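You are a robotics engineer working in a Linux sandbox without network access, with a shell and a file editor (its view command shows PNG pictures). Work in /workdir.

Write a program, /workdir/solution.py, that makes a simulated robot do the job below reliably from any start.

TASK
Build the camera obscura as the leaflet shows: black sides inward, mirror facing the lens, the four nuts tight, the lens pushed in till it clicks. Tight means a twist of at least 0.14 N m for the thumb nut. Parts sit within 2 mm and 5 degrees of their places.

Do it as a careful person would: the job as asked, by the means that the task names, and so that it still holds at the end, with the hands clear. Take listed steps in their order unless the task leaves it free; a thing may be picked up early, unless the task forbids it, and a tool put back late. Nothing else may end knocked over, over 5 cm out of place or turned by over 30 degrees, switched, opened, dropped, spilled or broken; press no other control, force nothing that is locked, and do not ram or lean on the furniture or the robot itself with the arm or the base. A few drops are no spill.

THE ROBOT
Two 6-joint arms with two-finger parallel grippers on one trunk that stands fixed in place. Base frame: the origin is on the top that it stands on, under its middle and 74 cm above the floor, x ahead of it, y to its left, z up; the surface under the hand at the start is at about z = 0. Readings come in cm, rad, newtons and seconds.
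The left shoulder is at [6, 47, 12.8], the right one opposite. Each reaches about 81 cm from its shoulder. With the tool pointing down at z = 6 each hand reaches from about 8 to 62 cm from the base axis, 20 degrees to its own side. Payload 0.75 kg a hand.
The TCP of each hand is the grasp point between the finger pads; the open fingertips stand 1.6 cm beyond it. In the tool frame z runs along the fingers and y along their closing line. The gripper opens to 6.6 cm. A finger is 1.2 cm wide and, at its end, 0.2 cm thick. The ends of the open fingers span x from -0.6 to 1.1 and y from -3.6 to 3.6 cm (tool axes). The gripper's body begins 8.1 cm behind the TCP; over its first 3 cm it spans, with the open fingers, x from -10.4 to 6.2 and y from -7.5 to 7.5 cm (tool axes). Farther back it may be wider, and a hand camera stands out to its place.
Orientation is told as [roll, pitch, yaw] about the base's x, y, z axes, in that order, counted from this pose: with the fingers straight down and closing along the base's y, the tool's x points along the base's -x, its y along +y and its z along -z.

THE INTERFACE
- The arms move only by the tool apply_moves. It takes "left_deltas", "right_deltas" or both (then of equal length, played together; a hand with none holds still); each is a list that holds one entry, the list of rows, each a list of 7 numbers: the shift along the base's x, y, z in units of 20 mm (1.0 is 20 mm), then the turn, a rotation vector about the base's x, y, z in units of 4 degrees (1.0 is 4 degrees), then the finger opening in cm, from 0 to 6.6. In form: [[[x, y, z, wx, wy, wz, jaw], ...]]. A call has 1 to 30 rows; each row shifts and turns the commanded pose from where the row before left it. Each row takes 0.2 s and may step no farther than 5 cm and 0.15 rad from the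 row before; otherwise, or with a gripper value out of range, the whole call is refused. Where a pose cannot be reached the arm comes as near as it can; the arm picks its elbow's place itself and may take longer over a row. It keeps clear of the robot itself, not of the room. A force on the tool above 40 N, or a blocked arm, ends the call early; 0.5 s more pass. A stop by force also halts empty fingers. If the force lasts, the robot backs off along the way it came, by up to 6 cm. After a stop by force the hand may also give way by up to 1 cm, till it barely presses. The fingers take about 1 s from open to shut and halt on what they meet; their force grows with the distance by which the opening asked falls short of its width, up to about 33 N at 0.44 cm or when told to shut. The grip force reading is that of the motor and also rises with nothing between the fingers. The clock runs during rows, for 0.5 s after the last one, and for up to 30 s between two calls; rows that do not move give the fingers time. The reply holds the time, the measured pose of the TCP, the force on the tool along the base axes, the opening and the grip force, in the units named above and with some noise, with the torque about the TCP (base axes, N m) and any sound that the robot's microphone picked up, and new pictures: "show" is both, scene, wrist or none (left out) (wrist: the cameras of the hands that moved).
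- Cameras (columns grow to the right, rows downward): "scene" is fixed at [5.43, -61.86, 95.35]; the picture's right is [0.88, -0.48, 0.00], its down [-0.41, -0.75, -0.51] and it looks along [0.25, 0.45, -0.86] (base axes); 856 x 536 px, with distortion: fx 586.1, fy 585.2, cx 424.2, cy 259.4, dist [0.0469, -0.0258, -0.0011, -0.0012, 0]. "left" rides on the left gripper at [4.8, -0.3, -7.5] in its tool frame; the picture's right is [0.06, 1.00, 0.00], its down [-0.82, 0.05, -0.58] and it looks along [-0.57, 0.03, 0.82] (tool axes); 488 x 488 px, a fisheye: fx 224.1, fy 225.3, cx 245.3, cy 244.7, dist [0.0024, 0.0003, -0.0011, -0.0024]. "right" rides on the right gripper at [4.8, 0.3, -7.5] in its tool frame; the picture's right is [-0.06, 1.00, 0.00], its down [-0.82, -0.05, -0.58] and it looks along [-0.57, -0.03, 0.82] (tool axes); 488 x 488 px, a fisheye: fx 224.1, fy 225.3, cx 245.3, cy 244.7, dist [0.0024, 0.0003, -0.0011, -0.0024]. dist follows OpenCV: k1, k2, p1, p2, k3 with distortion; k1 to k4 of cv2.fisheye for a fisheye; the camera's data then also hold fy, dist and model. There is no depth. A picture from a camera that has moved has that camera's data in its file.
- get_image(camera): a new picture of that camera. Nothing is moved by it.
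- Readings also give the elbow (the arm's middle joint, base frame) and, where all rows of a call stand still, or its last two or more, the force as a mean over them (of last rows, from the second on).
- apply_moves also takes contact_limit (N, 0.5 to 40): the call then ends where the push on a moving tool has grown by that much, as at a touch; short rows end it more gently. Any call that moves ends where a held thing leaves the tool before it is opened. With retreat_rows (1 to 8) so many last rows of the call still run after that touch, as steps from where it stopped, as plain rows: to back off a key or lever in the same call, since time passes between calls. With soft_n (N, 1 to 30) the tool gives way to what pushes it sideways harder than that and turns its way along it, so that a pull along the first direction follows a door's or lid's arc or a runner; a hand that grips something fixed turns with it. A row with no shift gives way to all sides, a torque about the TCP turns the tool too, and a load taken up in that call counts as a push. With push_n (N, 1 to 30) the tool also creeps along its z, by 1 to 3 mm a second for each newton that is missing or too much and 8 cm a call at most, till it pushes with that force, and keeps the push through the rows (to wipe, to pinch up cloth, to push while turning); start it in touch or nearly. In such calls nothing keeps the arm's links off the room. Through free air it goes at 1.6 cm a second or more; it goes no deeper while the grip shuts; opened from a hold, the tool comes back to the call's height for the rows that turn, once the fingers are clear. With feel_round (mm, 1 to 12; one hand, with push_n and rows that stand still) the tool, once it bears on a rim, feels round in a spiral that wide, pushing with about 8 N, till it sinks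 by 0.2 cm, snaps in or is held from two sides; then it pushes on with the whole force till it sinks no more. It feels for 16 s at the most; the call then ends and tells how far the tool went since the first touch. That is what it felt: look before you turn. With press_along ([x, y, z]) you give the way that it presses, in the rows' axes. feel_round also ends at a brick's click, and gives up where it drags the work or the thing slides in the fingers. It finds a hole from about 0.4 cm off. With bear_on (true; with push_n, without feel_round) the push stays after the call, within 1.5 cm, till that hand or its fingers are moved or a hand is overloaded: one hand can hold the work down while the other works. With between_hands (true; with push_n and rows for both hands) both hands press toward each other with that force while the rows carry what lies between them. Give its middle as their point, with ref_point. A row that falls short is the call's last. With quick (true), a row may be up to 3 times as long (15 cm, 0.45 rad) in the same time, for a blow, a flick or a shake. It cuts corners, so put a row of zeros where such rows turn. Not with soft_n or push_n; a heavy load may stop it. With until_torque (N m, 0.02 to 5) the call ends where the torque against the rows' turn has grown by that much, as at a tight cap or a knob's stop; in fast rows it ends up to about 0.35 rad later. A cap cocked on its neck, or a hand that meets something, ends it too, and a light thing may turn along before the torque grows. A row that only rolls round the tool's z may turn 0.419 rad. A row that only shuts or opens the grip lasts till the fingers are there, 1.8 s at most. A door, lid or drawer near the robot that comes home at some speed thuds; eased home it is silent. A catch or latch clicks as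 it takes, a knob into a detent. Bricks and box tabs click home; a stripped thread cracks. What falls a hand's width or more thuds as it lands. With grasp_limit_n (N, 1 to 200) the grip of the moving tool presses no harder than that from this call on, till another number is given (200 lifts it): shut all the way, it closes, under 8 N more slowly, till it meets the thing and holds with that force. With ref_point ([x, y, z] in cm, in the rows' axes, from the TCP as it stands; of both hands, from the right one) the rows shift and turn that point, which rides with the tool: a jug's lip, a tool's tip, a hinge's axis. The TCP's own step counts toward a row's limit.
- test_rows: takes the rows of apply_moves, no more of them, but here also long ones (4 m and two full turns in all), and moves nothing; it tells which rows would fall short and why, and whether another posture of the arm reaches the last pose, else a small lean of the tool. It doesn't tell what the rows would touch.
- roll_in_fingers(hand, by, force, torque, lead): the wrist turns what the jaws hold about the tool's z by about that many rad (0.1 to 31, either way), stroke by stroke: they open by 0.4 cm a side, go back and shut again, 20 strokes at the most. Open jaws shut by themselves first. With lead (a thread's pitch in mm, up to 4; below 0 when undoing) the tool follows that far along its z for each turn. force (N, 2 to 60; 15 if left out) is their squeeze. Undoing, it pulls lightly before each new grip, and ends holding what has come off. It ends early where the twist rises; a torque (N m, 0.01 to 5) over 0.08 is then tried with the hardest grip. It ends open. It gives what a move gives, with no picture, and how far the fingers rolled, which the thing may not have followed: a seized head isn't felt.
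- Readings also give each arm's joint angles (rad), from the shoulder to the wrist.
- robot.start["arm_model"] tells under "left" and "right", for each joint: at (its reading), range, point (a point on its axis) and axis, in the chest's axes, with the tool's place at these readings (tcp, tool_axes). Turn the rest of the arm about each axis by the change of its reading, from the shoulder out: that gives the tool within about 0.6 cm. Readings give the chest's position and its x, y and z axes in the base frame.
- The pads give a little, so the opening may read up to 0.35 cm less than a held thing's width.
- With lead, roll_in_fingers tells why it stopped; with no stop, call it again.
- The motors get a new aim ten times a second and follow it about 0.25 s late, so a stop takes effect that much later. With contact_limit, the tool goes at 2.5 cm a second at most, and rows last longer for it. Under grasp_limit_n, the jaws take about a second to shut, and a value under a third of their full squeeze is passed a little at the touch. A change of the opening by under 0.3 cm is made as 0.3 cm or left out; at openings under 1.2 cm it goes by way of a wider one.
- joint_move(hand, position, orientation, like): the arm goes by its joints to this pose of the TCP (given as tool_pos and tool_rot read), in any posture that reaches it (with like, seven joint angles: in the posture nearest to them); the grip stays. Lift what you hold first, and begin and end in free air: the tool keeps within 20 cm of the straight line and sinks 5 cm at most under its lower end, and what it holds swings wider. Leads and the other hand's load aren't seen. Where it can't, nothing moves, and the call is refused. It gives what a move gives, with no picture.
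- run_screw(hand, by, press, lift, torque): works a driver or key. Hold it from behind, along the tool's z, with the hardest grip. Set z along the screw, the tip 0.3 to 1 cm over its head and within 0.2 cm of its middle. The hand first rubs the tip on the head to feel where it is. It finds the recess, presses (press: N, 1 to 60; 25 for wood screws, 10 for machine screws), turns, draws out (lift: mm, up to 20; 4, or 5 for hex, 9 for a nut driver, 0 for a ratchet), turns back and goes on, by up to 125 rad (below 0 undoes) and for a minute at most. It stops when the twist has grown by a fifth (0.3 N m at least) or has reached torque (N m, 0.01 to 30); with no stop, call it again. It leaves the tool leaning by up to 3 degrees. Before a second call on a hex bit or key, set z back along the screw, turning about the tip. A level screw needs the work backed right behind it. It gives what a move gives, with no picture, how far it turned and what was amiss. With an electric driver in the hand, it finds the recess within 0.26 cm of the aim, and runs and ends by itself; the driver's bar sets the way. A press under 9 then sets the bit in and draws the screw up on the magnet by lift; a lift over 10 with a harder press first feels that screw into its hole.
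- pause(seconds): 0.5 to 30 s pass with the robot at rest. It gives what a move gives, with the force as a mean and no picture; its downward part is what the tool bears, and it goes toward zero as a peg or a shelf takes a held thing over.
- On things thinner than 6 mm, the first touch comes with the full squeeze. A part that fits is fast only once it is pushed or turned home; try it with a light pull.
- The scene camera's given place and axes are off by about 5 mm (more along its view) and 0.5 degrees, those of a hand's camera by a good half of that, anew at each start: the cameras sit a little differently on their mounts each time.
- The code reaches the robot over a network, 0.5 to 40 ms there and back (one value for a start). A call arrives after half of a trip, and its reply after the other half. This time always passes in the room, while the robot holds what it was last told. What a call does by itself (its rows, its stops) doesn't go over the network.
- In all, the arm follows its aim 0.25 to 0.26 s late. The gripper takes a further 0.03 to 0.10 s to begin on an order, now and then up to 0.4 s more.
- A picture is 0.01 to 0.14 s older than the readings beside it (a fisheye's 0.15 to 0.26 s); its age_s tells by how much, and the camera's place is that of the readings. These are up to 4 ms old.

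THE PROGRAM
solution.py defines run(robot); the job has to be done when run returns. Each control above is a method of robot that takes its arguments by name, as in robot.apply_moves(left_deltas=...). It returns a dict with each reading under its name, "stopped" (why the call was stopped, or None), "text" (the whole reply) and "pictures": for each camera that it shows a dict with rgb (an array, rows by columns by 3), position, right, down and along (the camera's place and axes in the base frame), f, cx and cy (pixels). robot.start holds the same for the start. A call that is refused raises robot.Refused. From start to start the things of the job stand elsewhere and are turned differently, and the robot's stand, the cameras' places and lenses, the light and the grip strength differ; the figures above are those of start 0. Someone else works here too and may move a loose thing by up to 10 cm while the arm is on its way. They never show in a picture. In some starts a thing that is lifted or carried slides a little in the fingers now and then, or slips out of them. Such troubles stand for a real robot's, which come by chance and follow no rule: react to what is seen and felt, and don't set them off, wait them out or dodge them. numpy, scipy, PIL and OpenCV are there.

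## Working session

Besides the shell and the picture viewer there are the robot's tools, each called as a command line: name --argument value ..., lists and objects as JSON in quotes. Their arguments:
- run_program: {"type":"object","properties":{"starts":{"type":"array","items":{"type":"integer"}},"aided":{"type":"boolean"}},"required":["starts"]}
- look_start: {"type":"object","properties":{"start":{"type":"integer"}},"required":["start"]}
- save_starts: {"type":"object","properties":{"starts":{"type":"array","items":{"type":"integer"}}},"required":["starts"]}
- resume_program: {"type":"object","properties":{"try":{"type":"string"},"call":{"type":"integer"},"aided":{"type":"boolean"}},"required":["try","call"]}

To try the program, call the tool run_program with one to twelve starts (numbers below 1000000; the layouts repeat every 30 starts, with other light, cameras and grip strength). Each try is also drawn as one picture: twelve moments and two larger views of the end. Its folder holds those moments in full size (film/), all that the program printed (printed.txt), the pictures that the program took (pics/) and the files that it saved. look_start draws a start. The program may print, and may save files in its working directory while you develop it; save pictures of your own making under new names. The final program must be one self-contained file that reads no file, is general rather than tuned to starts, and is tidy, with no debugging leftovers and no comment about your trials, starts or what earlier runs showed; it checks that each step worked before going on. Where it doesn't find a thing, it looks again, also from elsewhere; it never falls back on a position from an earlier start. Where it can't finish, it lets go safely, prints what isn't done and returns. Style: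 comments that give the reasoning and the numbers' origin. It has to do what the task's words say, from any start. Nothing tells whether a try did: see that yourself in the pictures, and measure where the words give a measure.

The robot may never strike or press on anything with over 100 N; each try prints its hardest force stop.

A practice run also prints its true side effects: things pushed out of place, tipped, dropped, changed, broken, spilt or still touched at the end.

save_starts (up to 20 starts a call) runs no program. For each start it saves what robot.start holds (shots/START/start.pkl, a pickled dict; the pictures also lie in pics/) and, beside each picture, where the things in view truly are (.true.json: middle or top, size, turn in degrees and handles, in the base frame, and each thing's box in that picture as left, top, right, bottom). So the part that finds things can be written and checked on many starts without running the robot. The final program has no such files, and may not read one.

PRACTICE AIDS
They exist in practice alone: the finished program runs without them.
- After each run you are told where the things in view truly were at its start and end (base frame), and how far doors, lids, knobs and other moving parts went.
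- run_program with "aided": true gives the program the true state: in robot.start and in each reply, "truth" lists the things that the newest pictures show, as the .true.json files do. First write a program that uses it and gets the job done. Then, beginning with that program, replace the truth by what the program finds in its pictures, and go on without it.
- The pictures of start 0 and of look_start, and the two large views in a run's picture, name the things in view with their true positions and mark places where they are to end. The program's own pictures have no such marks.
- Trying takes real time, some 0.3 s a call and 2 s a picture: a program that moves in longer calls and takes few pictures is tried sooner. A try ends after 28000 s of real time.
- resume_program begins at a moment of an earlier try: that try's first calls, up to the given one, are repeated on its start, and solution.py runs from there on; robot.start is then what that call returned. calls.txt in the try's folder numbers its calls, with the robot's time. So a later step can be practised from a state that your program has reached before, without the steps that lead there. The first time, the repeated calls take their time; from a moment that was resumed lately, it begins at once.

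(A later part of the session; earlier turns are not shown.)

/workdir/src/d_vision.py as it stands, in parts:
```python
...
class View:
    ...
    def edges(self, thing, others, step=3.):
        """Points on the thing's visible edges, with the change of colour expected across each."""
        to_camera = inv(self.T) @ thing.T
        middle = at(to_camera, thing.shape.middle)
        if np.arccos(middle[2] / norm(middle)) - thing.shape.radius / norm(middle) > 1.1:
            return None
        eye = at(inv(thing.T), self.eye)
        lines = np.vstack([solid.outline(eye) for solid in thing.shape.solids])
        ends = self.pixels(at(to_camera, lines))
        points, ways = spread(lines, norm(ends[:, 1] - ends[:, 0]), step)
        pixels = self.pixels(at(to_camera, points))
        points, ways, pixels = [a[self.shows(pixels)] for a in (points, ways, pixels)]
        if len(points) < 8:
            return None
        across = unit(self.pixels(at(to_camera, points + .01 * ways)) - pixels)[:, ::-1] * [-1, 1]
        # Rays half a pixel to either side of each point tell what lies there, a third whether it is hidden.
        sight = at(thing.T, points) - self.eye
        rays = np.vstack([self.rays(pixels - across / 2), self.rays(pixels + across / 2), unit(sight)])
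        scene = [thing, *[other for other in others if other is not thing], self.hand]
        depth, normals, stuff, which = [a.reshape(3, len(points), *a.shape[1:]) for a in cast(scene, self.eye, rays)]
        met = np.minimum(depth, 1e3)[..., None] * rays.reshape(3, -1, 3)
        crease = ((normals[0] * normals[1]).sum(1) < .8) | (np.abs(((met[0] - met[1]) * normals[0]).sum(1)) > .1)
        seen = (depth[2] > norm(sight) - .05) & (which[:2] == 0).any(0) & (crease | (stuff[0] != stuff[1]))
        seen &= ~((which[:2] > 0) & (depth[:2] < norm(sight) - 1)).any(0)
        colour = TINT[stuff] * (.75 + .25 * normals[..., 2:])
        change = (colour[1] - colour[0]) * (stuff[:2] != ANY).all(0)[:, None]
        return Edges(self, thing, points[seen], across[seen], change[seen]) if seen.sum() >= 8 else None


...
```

```bash
cd /workdir; cat src/i_hand.py dev/harness.py solution.py dev/dbg.py dev/pics.py
```

```text
from h_plan import *

# ---------------------------------------------------------------- watching the work

# How far things may lie off in a new picture: three shifts and three turns.
NEARBY = np.array([1, 1, .1, .001, .001, .1])  # a thing on the table
IN_HAND = np.array([.2, .005, .2, .002, .05, .002])  # along the tool's axes: the fingers centre and square what they hold
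ASTRAY = np.array([.3, .3, .3, .05, .05, .05])  # a part that should be in its seat
WATCHER = np.repeat([.3, .4 * DEG], 3)  # one hand's camera, as judged from the other hand
FAR_OFF, CLOSE = (14, 10, 7, 4, 2.5, 1.5), (5, 3, 2, 1.5)  # how many pixels far edges are sought, round by round


class Watcher(Planner):
    """While one hand works, the other looks on from the side. A hand's own camera cannot tell how a part has slid in it."""

    def refit(self, views, thing, play, reaches, **options):
        """Fits a thing to these pictures, and gives how well it then agrees."""
        others = [other for other in self.things + [arm.load for arm in self.arms] if other and other not in thing.members]
        return agreement(adjust(views, {thing: play}, others, reaches, **options))

    def best_fit(self, views, thing, frames, play, reaches):
        """Fits a thing from each of these frames and keeps the best, the first if they are about as good."""
        fits = []
        for T in frames:
            thing.put(T)
            fits.append((self.refit(views, thing, play, reaches), thing.T))
        best = np.argmax([fit + .03 * (number == 0) for number, (fit, _) in enumerate(fits)])
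        thing.put(fits[best][1])
        self.show(getattr(thing, "name", "build")[:6] + " " + " ".join("%.2f" % f for f, _ in fits), views, thing.members, offset(frames[0], thing.T))  # dev
        return fits[best][0]

    def side_views(self, arm, holder, postures):
        """Postures from which this arm's camera sees the other's load when that has these postures, the best first."""
        bodies = [self.body(holder, q) for q in postures]
        skin = holder.load.shape.skin
        points = np.vstack([at(body[-1].T, skin[::len(skin) // 20 + 1]) for body in bodies])
        middle, closing, choices = points.mean(0), bodies[0][0].T[:3, 1], []
        homeward = np.arctan2(*(arm.shoulder - middle)[1::-1])
        for side, up, far, lean, roll in np.random.default_rng(0).uniform([-1.9, .3, 15, 0, -2], [1.9, .9, 30, .9, 2], (700, 5)):
            level = about(2, homeward + side + np.pi)
            sight, tool = (level @ about(1, up))[:3, 0], level @ about(1, -lean) @ about(2, roll) @ DOWN
            if sight @ (tool @ arm.mount)[:3, 2] > .75:
                q = arm.angles(shift(*middle - far * sight - at(tool, arm.mount[:3, 3])) @ tool)
                choices.append((strain(q) + (far / 20) ** 2 + 2 * up ** 2 + 2 * (1 - abs(sight @ closing)) ** 2, q))
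        seen, way = [], [part for q, body in zip(postures, bodies) for part in body + arm_parts(holder, q)]
        for cost, q in sorted(choices, key=lambda choice: choice[0]):
            hand = hand_parts(arm.pose(q), OPEN) if cost < np.inf and len(seen) < 12 else None
            if hand and clearance(hand + arm_parts(arm, q)[1:], way) > 3 and self.room(arm, q) > 2.5:
                eye = at(hand[0].T, arm.mount[:3, 3])
                blinds = self.things + [Thing(RAIL_SHAPE, hand[0].T), hand[0]] + [part for body in bodies for part in body[:2]]
                seen.append((cost + 6 * np.mean(cast(blinds, eye, unit(points - eye))[0] < norm(points - eye) - .3), q))
        return [q for _, q in sorted(seen, key=lambda choice: choice[0])]

    def look_on(self, holder, low):
        """Brings the free hand to where it sees the held part, now and in the low posture."""
        arm = self.other(holder)
        arm.jaw = OPEN
        for q in self.side_views(arm, holder, [holder.q, low])[:3]:
            try:
                return self.travel(arm, q)
            except Trouble:
                continue
        raise Trouble("the work cannot be seen from the side")

    def see_build(self, arm, reaches):
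        """Takes a picture with each hand, and finds the camera obscura as built so far in them, as this arm's readings place it."""
        self.send({one: [] for one in self.arms}, 2, "wrist")
        views = [self.view(arm), self.view(self.other(arm))]
        if arm.load:
            arm.load.T = arm.pose() @ arm.hold
        before = self.base.T  # dev
        fit = self.refit(views, Group(*self.built), NEARBY, reaches, shaky={views[1]: WATCHER})
        self.show("build %.2f" % fit, views, self.built, offset(before, self.base.T))  # dev
        print("      watcher slack", views[1].slack[:3] * 10, views[1].slack[3:] / DEG)  # dev
        return views, fit

    def see_load(self, views):
        """Measures how the part lies in the fingers. It may have slid down and swung since it was last seen."""
        arm = views[0].arm
        part, tool = arm.load, arm.pose()
        part.pivot = inv(arm.hold)
        frames = [shift(z=-slid) @ tool @ about(1, swung * DEG) @ arm.hold for slid, swung in ((0, 0), (.5, 0), (1, 0), (.4, 6), (.4, -6))]
        # A round thing may also be turned about its own axis.
        play = IN_HAND + .05 * np.r_[0, 0, 0, np.abs(arm.hold[:3, 2])] * (part.name == "top plate")
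        fit = self.best_fit(views, part, frames, play, CLOSE)
        arm.hold, part.pivot = inv(tool) @ part.T, EYE
        return fit


# ---------------------------------------------------------------- taking and placing


class Insertion:
    """Takes a held part through the gates of its seat.

    A part that slides over a rim would turn in the fingers, so it dabs instead: down till it is through or
    pushes a few newtons, up again, and down at the place that the misses so far leave likeliest.
    """

    def __init__(self, rig, arm, seat, T):
        self.rig, self.arm, self.seat, self.home = rig, arm, seat, rig.base.T @ T
        self.out, self.found, self.pose = rig.base.T[:3, :3] @ seat.out, np.zeros(6), seat.gates[0].pose
        self.idle = []  # what the joints' friction makes the force read while the part moves in freely

    def tool(self, height, aside=0):
        return shift(*self.out * height) @ self.home @ twist(self.found + aside) @ self.pose @ inv(self.arm.hold)

    def where(self):
        """The part's height, and how far it lies off its way."""
        T = self.arm.pose() @ self.arm.hold @ inv(self.pose)
        height = (T[:3, 3] - self.home[:3, 3]) @ self.out
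        return height, untwist(inv(shift(*self.out * height) @ self.home) @ T) - self.found

    def step(self, height, aside=0, free=False):
        """Moves the part to that height. Gives the height reached, and how hard the part is then pushed in."""
        arm, before = self.arm, self.where()[0]
        self.rig.approach(arm, self.tool(height, aside), arm.hold[:3, 3], .012 if free else 1, free=free)
        reached, force = self.where()[0], self.rig.reply[arm.name + "_wrist_force"] @ self.out
        if free and before - reached > .15 and reached < height + .15:
            self.idle.append(force)
        push = force - np.median(self.idle[-5:] or [4])
        self.rig.tell("   step %.2f h %.2f push %.1f" % (height, reached, push), arm, self.tool(reached))  # dev
        return reached, push

    def dab(self, aside, floor):
        """Steps in till the part is past that height, or held up. Gives the height."""
        aim = height = self.where()[0]
        while height > floor and height - aim < 1:
            aim, before = aim - .2, height
            height, push = self.step(aim, aside)
            if push > 3 and before - height < .15 or push > 7:
                break
        return height

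    def pass_gate(self, gate):
        ways = gate.ways
        # The pictures leave about 0.7 mm and 0.4 degrees of doubt, now and then much more.
        doubt = np.repeat([.07, .4 * DEG], 3) * np.random.default_rng(0).standard_t(4, (600, 6))
        measure = np.linalg.pinv((ways * [1, 1, 1, 5, 5, 5]).T) * [1, 1, 1, 5, 5, 5]
        guesses = doubt @ measure.T
        near = np.exp(-.4 * np.square(guesses[:, None] - guesses).sum(2))
        dabs, lead, rim = [], np.zeros(6), gate.level
        for count in range(10 * len(ways) + 4):
            belief = np.ones(len(guesses))
            for height, landed in dabs:
                hit = 1 / (1 + np.abs(guesses - landed).max(1) ** 6)
                belief *= .02 + hit if height < rim - .25 else 1 - .9 * hit
            aside = guesses[np.argmax(near @ belief)] @ ways * bool(dabs)
            self.step(rim + .55, aside + lead, True)
            self.step(rim + .25, aside + lead, True)
            height, off = self.dab(aside + lead, rim - .25), self.where()[1]
            print("  gate %.1f dab %d h %.2f want" % (gate.level, count, height), (measure @ aside).round(1), "landed", (measure @ off).round(1))  # dev
            if height < rim - .25:
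                self.found += .7 * (measure @ off) @ ways
                self.counts.append(count + 1)  # dev
                return True
            if height > gate.level + .35:  # it has slid in the fingers, or something else is in the way
                return False
            dabs.append((height, measure @ off))
            rim = max(height for height, _ in dabs)
            lead[:3] += .4 * (aside - off)[:3]
        return False

    def slide(self, end):
        """Goes on to that height, in steps short enough to stop at a jam."""
        height, push = self.where()[0], 0
        for _ in range(30):
            if height < end + .2 or push > 9:
                break
            height, push = self.step(max(end, height - .7), 0, push < 4)
        return height < end + .2

    def run(self):
        self.counts = []  # dev
        for gate in self.seat.gates:
            self.pose = gate.pose
            if not (self.slide(gate.level + .9) and self.pass_gate(gate)):
                return False
        self.pose = EYE
        return self.slide(.4) and self.dab(0, -.4) < .25


class Hands(Watcher):
    def see_part(self, view, part, reaches):
        turns = (0, 90, 180, 270) if part.name == "post" else (0,)
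        return self.best_fit([view], part, [part.T @ about(2, angle * DEG) for angle in turns], NEARBY, reaches)

    def take(self, part, goals):
        for _ in range(4):
            cost, arm, grasp, goal = self.plan(part, part.T, goals)
            if arm is None:
                raise Trouble("no grasp for the " + part.name)
            handling = HANDLING[part.name]
            self.park(self.other(arm))
            arm.jaw = handling.opening
            before = part.T
            self.see_part(self.look_from(arm, arm.angles(part.T @ grasp @ shift(z=-6))), part, FAR_OFF)
            if norm(offset(before, part.T)[3:]) < .3:
                break
        print("  take", part.name, arm.name, "cost %.1f lean %.0f" % (cost, np.arccos(-grasp[2, 2]) / DEG))  # dev
        self.settle(arm, part.T @ grasp @ shift(z=-3), .2)
        self.see_part(self.snap(arm), part, CLOSE)
        tool = part.T @ grasp
        self.settle(arm, tool, .1, (0, 0, 1))
        self.tell("at grasp", arm, tool)  # dev
        self.grip(arm, 0)
        self.tell("shut", arm, tool)  # dev
        # The fingers centre the part along their closing line; along the other two axes it lies as they met it.
        arm.load, arm.hold = part, shift(*(inv(arm.pose()) @ tool)[:3, 3] * [1, 0, 1]) @ inv(grasp)
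        self.things.remove(part)
        self.glide(arm, shift(z=handling.rise + 1) @ arm.pose(), 1)
        return arm, goal

    def aim_at(self, arm, seat, T):
        """Brings the held part to just before its seat; T is its frame on the base."""
        def tool(height):
            return self.base.T @ shift(*seat.out * height) @ T @ seat.gates[0].pose @ inv(arm.hold)

        self.travel(arm, arm.angles(tool(seat.depth + 2.2)))
        self.look_on(arm, arm.angles(tool(0)))
        self.see_load(self.see_build(arm, FAR_OFF)[0])
        self.settle(arm, tool(seat.depth + 1), .15, arm.hold[:3, 3], 3)
        self.see_load(self.see_build(arm, CLOSE)[0])

    def let_go(self, arm):
        part = arm.load
        part.T = arm.pose() @ arm.hold
        self.grip(arm, HANDLING[part.name].loose)
        arm.load = None
        self.things.append(part)
        self.glide(arm, arm.pose() @ shift(z=-5))
"""Development only: runs the steps, counts calls, pickles the state after each step."""
import sys,os,time,pickle,traceback,glob
sys.path.insert(0,'/workdir/src'); sys.setrecursionlimit(10000)
import numpy as np
np.set_printoptions(precision=2,suppress=True,linewidth=200)
class Counting:
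    def __init__(s,robot,n=0): s.r=robot; s.n=n; s.start=robot.start; s.Refused=robot.Refused; s.log=[]
    def __getattr__(s,k):
        f=getattr(s.r,k)
        def g(**a):
            r=f(**a); s.n+=1
            return r
        return g
def save(job,name):
    r=job.robot; d=dict(job.__dict__,robot=None,views=None,judged=None)
    pickle.dump((r.n,d),open(f'{name}.pkl','wb'))
    print(f'[{name}] call {r.n} t={job.reply["clock"]:.0f} cpu={time.process_time():.0f}',flush=True)
def load(path,robot=None,cls=None):
    n,job=pickle.load(open(path,'rb'))
    if cls: d=job if isinstance(job,dict) else job.__dict__; job=cls.__new__(cls); job.__dict__.update(d)
    if robot: job.robot=Counting(robot,n)
    import e_find
    for t in job.things+[a.load for a in job.arms if a.load]:
        if t.name in e_find.KINDS: t.kind=e_find.KINDS[t.name]; t.shape=t.kind.shape
    return job
def start_no(): return int(os.getcwd().split('start')[-1].split('_')[0])
class Debug:
    """mixed into the job while developing"""
    def tell(s,tag,arm,tool=None,point=None):
        from a_geo import offset,DEG,at,inv,frame
        r=s.reply; m=''
        if tool is not None:
            p=arm.hold[:3,3] if arm.load else (0,0,1)
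            B=s.base.T[:3,:3] if arm.load else np.eye(3)
            m='off mm %s deg %s'%(np.round((at(arm.pose(),p)-at(tool,p))@B*10,1),np.round(offset(tool,arm.pose())[3:]@B/DEG,1))
        print(f'   {s.robot.n:3d} {tag} {m} Fz {r[arm.name+"_wrist_force"][2]} gap {arm.gap}',flush=True)
    def show(s,tag,views,things,six=None):
        import dv,u,cv2
        from a_geo import DEG
        print(f'   {s.robot.n:3d} {tag}','' if six is None else 'mm %s deg %s'%(np.round(six[:3]*10,1),np.round(six[3:]/DEG,1)),flush=True)
        for view in views:
            others=[t for t in s.things+[a.load for a in s.arms] if t and t not in things]
            im=dv.overlay(view,things,others,size=390); cv2.putText(im,f'{s.robot.n} {tag}',(3,14),0,.5,(255,0,255),1)
            k=len(glob.glob('dbg_*.png')); u.save(f'dbg_{k:03d}_{s.robot.n}.png',im)

def quiet(f):
    """prints go to log.txt; only say() reaches the tool's reply"""
    def run(robot):
        import cv2; cv2.setNumThreads(1)
        out=sys.stdout; sys.stdout=open('log.txt','w',buffering=1)
        try: f(robot)
        except Exception: print(traceback.format_exc()); print(traceback.format_exc()[-600:],file=out)
        finally:
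            sys.stdout=out
            print('\n'.join(SAID)[-1500:])
    return run
SAID=[]
def say(*a): t=' '.join(map(str,a)); SAID.append(t); print(t)
import os; os.environ['OPENBLAS_NUM_THREADS']='1'
import sys; sys.path.insert(0,'/workdir/dev')
from harness import *
from i_hand import *
class J(Hands,Debug): pass
@quiet
def run(robot):
    job=J(Counting(robot)); job.survey(); job.built=[job.base]; save(job,'survey')
    for n,step in enumerate(STEPS[:5]):
        seats=list(step)
        while seats:
            goals=job.goals(seats)
            part=min([p for p in job.parts(seats[0].name) if p not in job.built],key=lambda p:job.plan(p,p.T,goals)[0])
            arm,goal=job.take(part,goals); seat=goal.seat
            T=min(seat.frames,key=lambda F:norm(offset(job.base.T@F,goal.T)[3:]))
            job.aim_at(arm,seat,T)
            ins=Insertion(job,arm,seat,T); ok=ins.run()
            h=ins.where()[0]; job.see_load(job.see_build(arm,CLOSE)[0]); e=untwist(inv(job.base.T@T)@part.T)
            say(part.name[:4],arm.name[0],ok,ins.counts,'h %.2f'%h,(e[:3]*10).round(1),job.robot.n)
            if not ok: return
            job.let_go(arm); v,_=job.see_build(arm,CLOSE); job.best_fit(v,part,[job.base.T@T,shift(z=.4)@job.base.T@T],ASTRAY,CLOSE)
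            part.T=job.base.T@T; job.built.append(part); seats.remove(seat)
            print('play',job.left.play*1e3,job.right.play*1e3)
        save(job,'step%d'%n)
"""python dbg.py RUNDIR first last [per row]: montage of debug overlays by call number"""
import sys,glob,cv2,u,numpy as np
d=glob.glob('/workdir/runs/'+sys.argv[1]+'*')[0]; a,b=int(sys.argv[2]),int(sys.argv[3]); n=int(sys.argv[4]) if len(sys.argv)>4 else 4
fs=[f for f in sorted(glob.glob(d+'/dbg_*.png')) if a<=int(f[:-4].split('_')[-1])<=b]
cv2.imwrite('/workdir/a.png',u.grid([cv2.imread(f) for f in fs[:16]],n)); print(len(fs))
"""python pics.py per_row size file...  -> a.png (files relative to runs/, globs allowed)"""
import sys,glob,cv2,u
n,size=int(sys.argv[1]),int(sys.argv[2]); ims=[]
for p in sys.argv[3:]:
    for f in sorted(glob.glob('/workdir/runs/'+p)):
        im=cv2.imread(f); im=cv2.resize(im,(size,int(size*im.shape[0]/im.shape[1])),interpolation=cv2.INTER_AREA); cv2.putText(im,f.split('/')[-1][:-4],(3,14),0,.5,(255,0,255),1); ims.append(im)
h=max(i.shape[0] for i in ims); ims=[cv2.copyMakeBorder(i,0,h-i.shape[0],0,0,cv2.BORDER_CONSTANT) for i in ims]
cv2.imwrite('/workdir/a.png',u.grid(ims,n)); print(len(ims))
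```

```bash
cd /workdir; python - <<'E'
p='src/d_vision.py'
s=open(p).read()
old="        scene = [thing, *[other for other in others if other is not thing], self.hand]\n"
assert s.count(old)==1
s=s.replace(old,"        scene = [thing, *[other for other in others if other is not thing], self.hand, *self.robot]\n")
open(p,'w').write(s)
E
cat > dev/ed.py <<'E'
"""safe replace: from ed import rep; rep('src/x.py', old, new)"""
def rep(path, old, new, count=1):
    path=path if path.startswith('/') else '/workdir/'+path
    s=open(path).read()
    assert old and s.count(old)==count, (s.count(old), old[:80])
    open(path,'w').write(s.replace(old,new))
def between(path, first, last, new):
    """replaces from the (unique) text first up to, not including, the next text last"""
    path=path if path.startswith('/') else '/workdir/'+path
    s=open(path).read()
    assert first and s.count(first)==1, (s.count(first), first)
    a=s.index(first); b=s.index(last,a+1) if last else len(s)
    open(path,'w').write(s[:a]+new+s[b:])
E
which git; ls -d .git; mkdir -p backup; cp -r src backup/src_0920; cd src && python -c "import i_hand" && echo ok; cat ../dev/dv.py ../dev/u.py ../dev/t25.py ../dev/fake.py
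```

```text
ok
import sys,pickle,json,time,os
os.environ.setdefault('OMP_NUM_THREADS','1'); os.environ.setdefault('OPENBLAS_NUM_THREADS','1')
sys.path.insert(0,'/workdir/src')
from e_find import *
import u
np.set_printoptions(precision=2,suppress=True,linewidth=200)
STARTS=[0,1,5,6,9,10,15,22,23,28]
def survey(s,run='010'):
    L=pickle.load(open(f'/workdir/runs/{run}_start{s}/log.pkl','rb'))
    arms=[Arm(n,L[0]) for n in ('left','right')]; V=[]
    for r in L[1:]:
        for a in arms:
            a.note(r)
            if a.name in r['pictures']: V.append(View(a,r['pictures'][a.name]))
    return arms,V
SH={'camera base':BASE,'grooved post':POST,'top plate':PLATE,'viewing hood':HOOD,'mirror block':MIRROR,'frosted screen':SCREEN,'thumb nut':NUT,'side panel':SIDE,'end panel':END,'lens board':BOARD}
def truth(s):
    th={}
    for c in ('scene','left','right'):
        for t in json.load(open(f'/workdir/shots/{s%30}/pics/000_{c}.true.json'))['things']: th[(t['name'],tuple(t['centre']))]=t
    out=[]
    for t in th.values():
        n=t['name']; x,y,_=t['centre']; T=flat(x,y,t['yaw']*DEG,t['foot_top_z'][0])
        if n=='lens board': T=T@shift(y=.5)
        if n=='grooved post' and t['tilt']: continue
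        out.append(Thing(SH[n],T,n))
        if 'panel' in n or 'board' in n: out.append(Thing(STAND,shift(z=-.8)@T,'stand'))
    return out
def overlay(view,things,others=(),size=300,crop=True,pad=10,raw=False):
    E=[e for e in [view.edges(t,[*things,*others]) for t in things] if e]
    uv=np.vstack([view.pixels(e.in_camera()) for e in E]) if E else np.zeros((0,2))
    lo,hi=(np.maximum(uv.min(0)-pad,0).astype(int),np.minimum(uv.max(0)+pad,487).astype(int)) if crop and len(uv) else (np.array([0,0]),np.array([488,488]))
    zoom=size/(hi-lo).max()
    im=cv2.resize(view.rgb[lo[1]:hi[1],lo[0]:hi[0]],None,fx=zoom,fy=zoom,interpolation=cv2.INTER_CUBIC)
    for e in [] if raw else E:
        e.match(2)
        for p,a,st in zip(view.pixels(e.in_camera()),e.agreement(),e.strong):
            q=(p-lo+.5)*zoom-.5
            cv2.circle(im,tuple(np.round(q*16).astype(int)),14,(0,255,0) if a>.5 else (255,0,0) if st else (0,120,255),-1,cv2.LINE_AA,4)
    out=np.zeros((size,size,3),np.uint8); h,w=min(size,im.shape[0]),min(size,im.shape[1]); out[:h,:w]=im[:h,:w]; return out
import numpy as np, cv2, json
def load(path):
    c=json.load(open(path.replace('.png','.json')))
    c={k:(np.array(v) if isinstance(v,list) else v) for k,v in c.items()}
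    c['rgb']=cv2.imread(path)[:,:,::-1].copy()
    return c
def projc(c,X):
    if c['model']=='fisheye':
        r=np.hypot(X[...,0],X[...,1])+1e-12; th=np.arctan2(r,X[...,2]); k=c['dist']; t2=th*th
        d=th*(1+t2*(k[0]+t2*(k[1]+t2*(k[2]+t2*k[3]))))/r
        return np.stack([c['f']*X[...,0]*d+c['cx'],c['fy']*X[...,1]*d+c['cy']],-1)
    x=X[...,0]/X[...,2]; y=X[...,1]/X[...,2]; k1,k2,p1,p2,k3=c['dist']; r2=x*x+y*y
    g=1+r2*(k1+r2*(k2+r2*k3))
    return np.stack([c['f']*(x*g+2*p1*x*y+p2*(r2+2*x*x))+c['cx'],c['fy']*(y*g+p1*(r2+2*y*y)+2*p2*x*y)+c['cy']],-1)
def axes(c): return np.stack([c['right'],c['down'],c['along']],1)
def proj(c,P): return projc(c,(np.asarray(P,float)-c['position'])@axes(c))
def planeview(c,o,u,v,w,h,s):
    a,b=np.meshgrid(np.arange(int(w*s))/s,np.arange(int(h*s))/s)
    P=np.array(o,float)+a[...,None]*np.array(u,float)+b[...,None]*np.array(v,float)
    m=proj(c,P).astype(np.float32)
    return cv2.remap(c['rgb'],m[...,0],m[...,1],cv2.INTER_CUBIC)
def save(p,im): cv2.imwrite(p,np.ascontiguousarray(im[:,:,::-1]))
def grid(ims,n):
    while len(ims)%n: ims=ims+[np.zeros_like(ims[0])]
    return np.vstack([np.hstack(ims[i:i+n]) for i in range(0,len(ims),n)])
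def lookat(c,P,half,size=400):
    """pinhole view centred on world point P, half = half width in cm at that distance, world z up"""
    d=np.array(P,float)-c['position']; r=np.linalg.norm(d); d/=r
    x=np.cross(d,[0,0,1.]) if abs(d[2])<0.97 else c['right']-d*(d@c['right'])
    x/=np.linalg.norm(x); y=np.cross(d,x)
    return planeview(c,np.array(P)-half*x-half*y,x,y,2*half+1e-6,2*half+1e-6,size/2/half)
from dv import *
from h_plan import *
from scipy.sparse.csgraph import dijkstra
import scipy.sparse as sp
st=pickle.load(open('/workdir/shots/0/start.pkl','rb'))
arms=[Arm(n,st) for n in ('left','right')]
def cost(arm,T,G,away):
    t=T@G; qs=[arm.angles(t),arm.angles(shift(*away)@t)]
    c=max(map(strain,qs))
    return c if c==np.inf or abs(qs[0][5]-qs[1][5])<1 else np.inf
def stretch(arm,B,tool):
    w=B[...,:3,:3]@at(tool,(0,0,-HAND))+B[...,:3,3]-arm.shoulder
    u=np.hypot(ELBOW_OUT,UPPER_ARM)
    bend=np.arccos(np.clip(((w*w).sum(-1)-u*u-900)/(60*u),-1,1))
    return np.where(bend<24*DEG,99,(np.maximum(0,50*DEG-bend)/(15*DEG))**2)
NM={'frosted screen':'screen','viewing hood':'hood','grooved post':'post','thumb nut':'nut','camera base':'base'}
ims=[]
for s in range(30):
    th=truth(s)
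    for t in th: t.name=NM.get(t.name,t.name)
    base=[t for t in th if t.name=='base'][0]
    N=14; xs=base.T[0,3]+np.arange(-N,N+1); ys=base.T[1,3]+np.arange(-N,N+1); yaws=yaw_of(base.T)+np.arange(-18,18)*10*DEG
    B=np.array([flat(x,y,a) for a in yaws for y in ys for x in xs])
    total=0; each=[]
    for step in STEPS:
        for seat in step:
            H=HANDLING[seat.name]; best=np.full(len(B),99.)
            for arm in arms:
                for G,c in H.grasps:
                    if seat.name=='nut' and G[2,2]>-.99: continue
                    pk=0
                    if 'panel' in seat.name or 'board' in seat.name: pk=max(cost(arm,t.T,G,(0,0,H.rise)) for t in th if t.name==seat.name)
                    if seat.name=='lens' and arm.side>0: continue
                    if pk==np.inf: continue
                    for F in seat.frames[:1 if seat.name=='nut' else 4]:
                        best=np.minimum(best,c+pk+stretch(arm,B,shift(*seat.out*(seat.depth+1))@F@G))
                    if seat.name=='nut': break
            total=total+best; each.append(best)
    each=np.array(each)
    def freemap(obst):
        pts=np.vstack([at(t.T,t.shape.skin) for t in obst]); pts=pts[norm(pts[:,:2]-base.T[:2,3])<33][:,:2]
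        pts=np.unique(np.round(pts*2)/2,axis=0)
        fr=[]
        for a in yaws:
            P=(pts[None]-B[:len(xs)*len(ys),None,:2,3])@about(2,a)[:2,:2]
            fr.append(norm(np.maximum(np.abs(P)-[9.5,6.4],0)).min(1))
        return np.concatenate(fr)
    fixed=[Thing(MAST,EYE)]+[Thing(ARM_FOOT,shift(*a.shoulder[:2])) for a in arms]
    res=[]
    for obst in ([t for t in th if t is not base],[t for t in th if t is not base and t.name not in('nut','post')]):
        room=freemap(obst+fixed); i0=18*len(xs)*len(ys)+N*len(xs)+N
        ok=(room>=min(1,room[i0]-.01))&(B[:,0,3]<=max(base.T[0,3],34))
        idx=np.arange(len(B)).reshape(36,len(ys),len(xs)); a=[];b=[];w=[]
        for p,q,c in ((idx[:-1],idx[1:],1.5),(idx[:,:-1],idx[:,1:],1),(idx[:,:,:-1],idx[:,:,1:],1)):
            m=ok[p]&ok[q]; a+=[p[m]];b+=[q[m]];w+=[np.full(m.sum(),c)]
        d=dijkstra(sp.csr_matrix((np.concatenate(w),(np.concatenate(a),np.concatenate(b))),shape=(len(B),)*2),directed=False,indices=i0)
        k=(total+.25*d).argmin(); res.append(k)
        print(('%2d (%3.0f,%3.0f,%4.0f) c=%5.1f max %4.1f room %.1f'%(s,*base.T[:2,3],yaw_of(base.T)/DEG,total[i0],each[:,i0].max(),room[i0])) if len(res)==1 else '','-> (%3.0f,%3.0f,%4.0f) c=%5.1f max %4.1f d=%4.1f'%(*B[k][:2,3],yaw_of(B[k])/DEG,total[k],each[:,k].max(),d[k]),end='')
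    print(flush=True)
    im=np.full((300,260,3),255,np.uint8)
    P=lambda p:np.round(np.c_[130-p[:,1]*3.2,250-p[:,0]*4*.8]).astype(np.int32)
    for t in th+fixed: cv2.polylines(im,[cv2.convexHull(P(at(t.T,t.shape.skin)))],True,(0,0,0))
    for k,c in zip(res,((255,0,0),(0,160,0))):
        cv2.polylines(im,[P(at(B[k],[(-9.5,-6.4,0),(9.5,-6.4,0),(9.5,6.4,0),(-9.5,6.4,0),(-12,0,0)]))],True,c)
    cv2.putText(im,str(s),(5,70),0,.6,(0,0,255)); ims.append(im[50:270])
u.save('/workdir/a.png',u.grid(ims,6))
"""A kinematic stand-in for the robot, to catch plain bugs before a real try."""
from dv import *
class Fake:
    Refused=RuntimeError
    def __init__(s,n):
        s.L=pickle.load(open(f'/workdir/runs/010_start{n}/log.pkl','rb')); s.start=s.L[0]; s.r=dict(s.start); s.i=0
    def apply_moves(s,show='none',**k):
        s.r=dict(s.r,stopped=None,text='')
        for h in ('left','right'):
            T=frame(s.r[h+'_tool_pos'],Rotation.from_euler('xyz',s.r[h+'_tool_rot']).as_matrix())
            for row in k.get(h+'_deltas',[[]])[0]:
                assert norm(np.array(row[:3]))*2<5 and norm(np.array(row[3:6]))*4*DEG<.15,row
                T=moved(T,np.array(row[:6])*np.repeat([2,4*DEG],3)); s.r['clock']+=.2
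            s.r[h+'_tool_pos']=list(T[:3,3]); s.r[h+'_tool_rot']=list(Rotation.from_matrix(T[:3,:3]).as_euler('xyz'))
        if show!='none': s.i=min(s.i+1,10); s.r['pictures']=s.L[s.i]['pictures']
        return s.r
if __name__=='__main__':
    from g_survey import *
    from harness import *
    print(links(HOME)[2])
    j=Surveyor(Counting(Fake(6))); j.sweep_views(0); j.sweep_views(35); j.views=[]; print(len(j.views),j.reply['clock'],time.process_time())which: no git in (/usr/local/sbin:/usr/local/bin:/usr/sbin:/usr/bin:/sbin:/bin)
ls: cannot access '.git': No such file or directory
```

run_program --starts '[21,24]'

```text
start 21: the program ran to its end; ended at 192 s after 66 calls; force stops 0; side effects: none; picture: runs/031_start21/film.png
truly, at the start (base frame, cm): camera base middle [17.4, 3.7, 5.5], turned 94.0 degrees; mirror block middle [25.8, -42.9, 3.1], turned -45.0 degrees; grooved post middle [42.7, 18.1, 4.0], turned 17.0 degrees; grooved post middle [47.8, 30.8, 4.0], turned 152.0 degrees; grooved post middle [54.8, 25.6, 4.0], turned 124.0 degrees; grooved post middle [35.8, 15.3, 4.0], turned 41.0 degrees; side panel middle [23.3, 22.6, 4.6], turned -103.0 degrees; side panel middle [33.9, 25.4, 4.6], turned -84.0 degrees; end panel middle [36.2, 39.6, 4.6], turned -110.0 degrees; lens board middle [23.8, 37.6, 4.6], turned -123.0 degrees; top plate middle [16.3, -19.6, 1.4], turned -160.0 degrees; frosted screen middle [52.7, -41.5, 0.7], turned 100.0 degrees; viewing hood middle [37.8, 4.9, 2.8], turned 78.0 degrees; thumb nut middle [60.0, 30.2, 0.6], turned 123.0 degrees; thumb nut middle [30.3, -3.0, 0.6], turned 1.0 degrees; thumb nut middle [39.1, -7.6, 0.6], turned -122.0 degrees
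truly, at the end (base frame, cm): camera base middle [17.4, 3.7, 5.5], turned 94.0 degrees; mirror block middle [17.2, 5.7, 4.9], turned 94.0 degrees; grooved post middle [46.5, 13.3, 1.1], turned -163.0 degrees; grooved post middle [47.8, 30.8, 4.0], turned 152.0 degrees; grooved post middle [54.8, 25.6, 4.0], turned 124.0 degrees; grooved post middle [35.8, 15.3, 4.0], turned 41.0 degrees; side panel middle [23.3, 22.6, 4.6], turned -103.0 degrees; side panel middle [33.9, 25.4, 4.6], turned -84.0 degrees; end panel middle [36.2, 39.6, 4.6], turned -110.0 degrees; lens board middle [23.8, 37.6, 4.6], turned -123.0 degrees; top plate middle [16.3, -19.6, 1.4], turned -160.0 degrees; frosted screen middle [52.7, -41.5, 0.7], turned 100.0 degrees; viewing hood middle [37.8, 4.9, 2.8], turned 78.0 degrees; thumb nut middle [60.0, 30.2, 0.6], turned 123.0 degrees; thumb nut middle [30.3, -3.0, 0.6], turned 1.0 degrees; thumb nut middle [39.1, -7.6, 0.6], turned -122.0 degrees
Traceback (most recent call last):
  File "/workdir/dev/harness.py", line 51, in run
    try: f(robot)
         ~^^^^^^^
  File "solution.py", line 16, in run
    job.aim_at(arm,seat,T)
    ~~~~~~~~~~^^^^^^^^^^^^
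  File "/workdir/src/i_hand.py", line 219, in aim_at
    self.travel(arm, arm.angles(tool(seat.depth + 2.2)))
    ~~~~~~~~~~~^^^^^^^^^^^^^^^^^^^^^^^^^^^^^^^^^^^^^^^^^
  File "/workdir/src/f_rig.py", line 203, in travel
    raise Trouble("the " + arm.name + " arm was stopped on its way")
f_rig.Trouble: the left arm was stopped on its way

mirr r True [1] h 0.05 [-0.6  0.2  0.9] 53

start 24: the program ran to its end; ended at 364 s after 195 calls; force stops 0; side effects: obscura post3 is still touched; obscura post3 does not stay where it was left; picture: runs/031_start24/film.png
truly, at the start (base frame, cm): camera base middle [17.8, -8.7, 5.5], turned -102.0 degrees; mirror block middle [27.6, -45.2, 3.1], turned -94.0 degrees; grooved post middle [26.8, 5.2, 4.0], turned 148.0 degrees; grooved post middle [36.1, -16.0, 4.0], turned 80.0 degrees; grooved post middle [13.9, 19.2, 4.0], turned -11.0 degrees; grooved post middle [35.9, 9.7, 4.0], turned -45.0 degrees; side panel middle [7.9, 9.7, 4.6], turned -60.0 degrees; side panel middle [18.5, 13.3, 4.6], turned -90.0 degrees; end panel middle [26.6, 17.8, 4.6], turned -88.0 degrees; lens board middle [6.7, 29.8, 4.6], turned -56.0 degrees; top plate middle [21.8, -31.9, 1.4], turned -165.0 degrees; frosted screen middle [-4.3, -29.0, 0.7], turned -68.0 degrees; viewing hood middle [22.8, -59.9, 2.8], turned -81.0 degrees; thumb nut middle [37.3, -22.9, 0.6], turned 71.0 degrees; thumb nut middle [-1.7, -21.6, 0.6], turned 85.0 degrees; thumb nut middle [30.9, -19.6, 0.6], turned -100.0 degrees
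truly, at the end (base frame, cm): camera base middle [17.8, -8.8, 5.5], turned -102.0 degrees; mirror block middle [17.3, -10.7, 5.1], turned -102.0 degrees; grooved post middle [15.1, -0.8, 5.4], turned -102.0 degrees; grooved post middle [20.5, -16.7, 5.4], turned 78.0 degrees; grooved post middle [13.9, 19.2, 4.0], turned -11.0 degrees; grooved post middle [23.6, -2.7, 14.2], turned 168.0 degrees; side panel middle [7.9, 9.7, 4.6], turned -60.0 degrees; side panel middle [18.5, 13.3, 4.6], turned -90.0 degrees; end panel middle [26.6, 17.8, 4.6], turned -88.0 degrees; lens board middle [6.7, 29.8, 4.6], turned -56.0 degrees; top plate middle [21.8, -31.9, 1.4], turned -165.0 degrees; frosted screen middle [-4.3, -29.0, 0.7], turned -68.0 degrees; viewing hood middle [22.8, -59.9, 2.8], turned -81.0 degrees; thumb nut middle [3.1, -9.7, 0.6], turned 68.0 degrees; thumb nut middle [37.3, -22.9, 0.6], turned 71.0 degrees; thumb nut middle [-1.7, -21.6, 0.6], turned 85.0 degrees
mirr r True [1] h 0.12 [ 0.2  0.4 -2.2] 50
post r True [1, 2] h 0.07 [-3.8 -0.6  2.3] 100
post l True [2, 1] h 0.08 [ 0.1 -0.2 -0.1] 154
post l False [4] h 8.91 [-1.5 -0.5 89.4] 195
```

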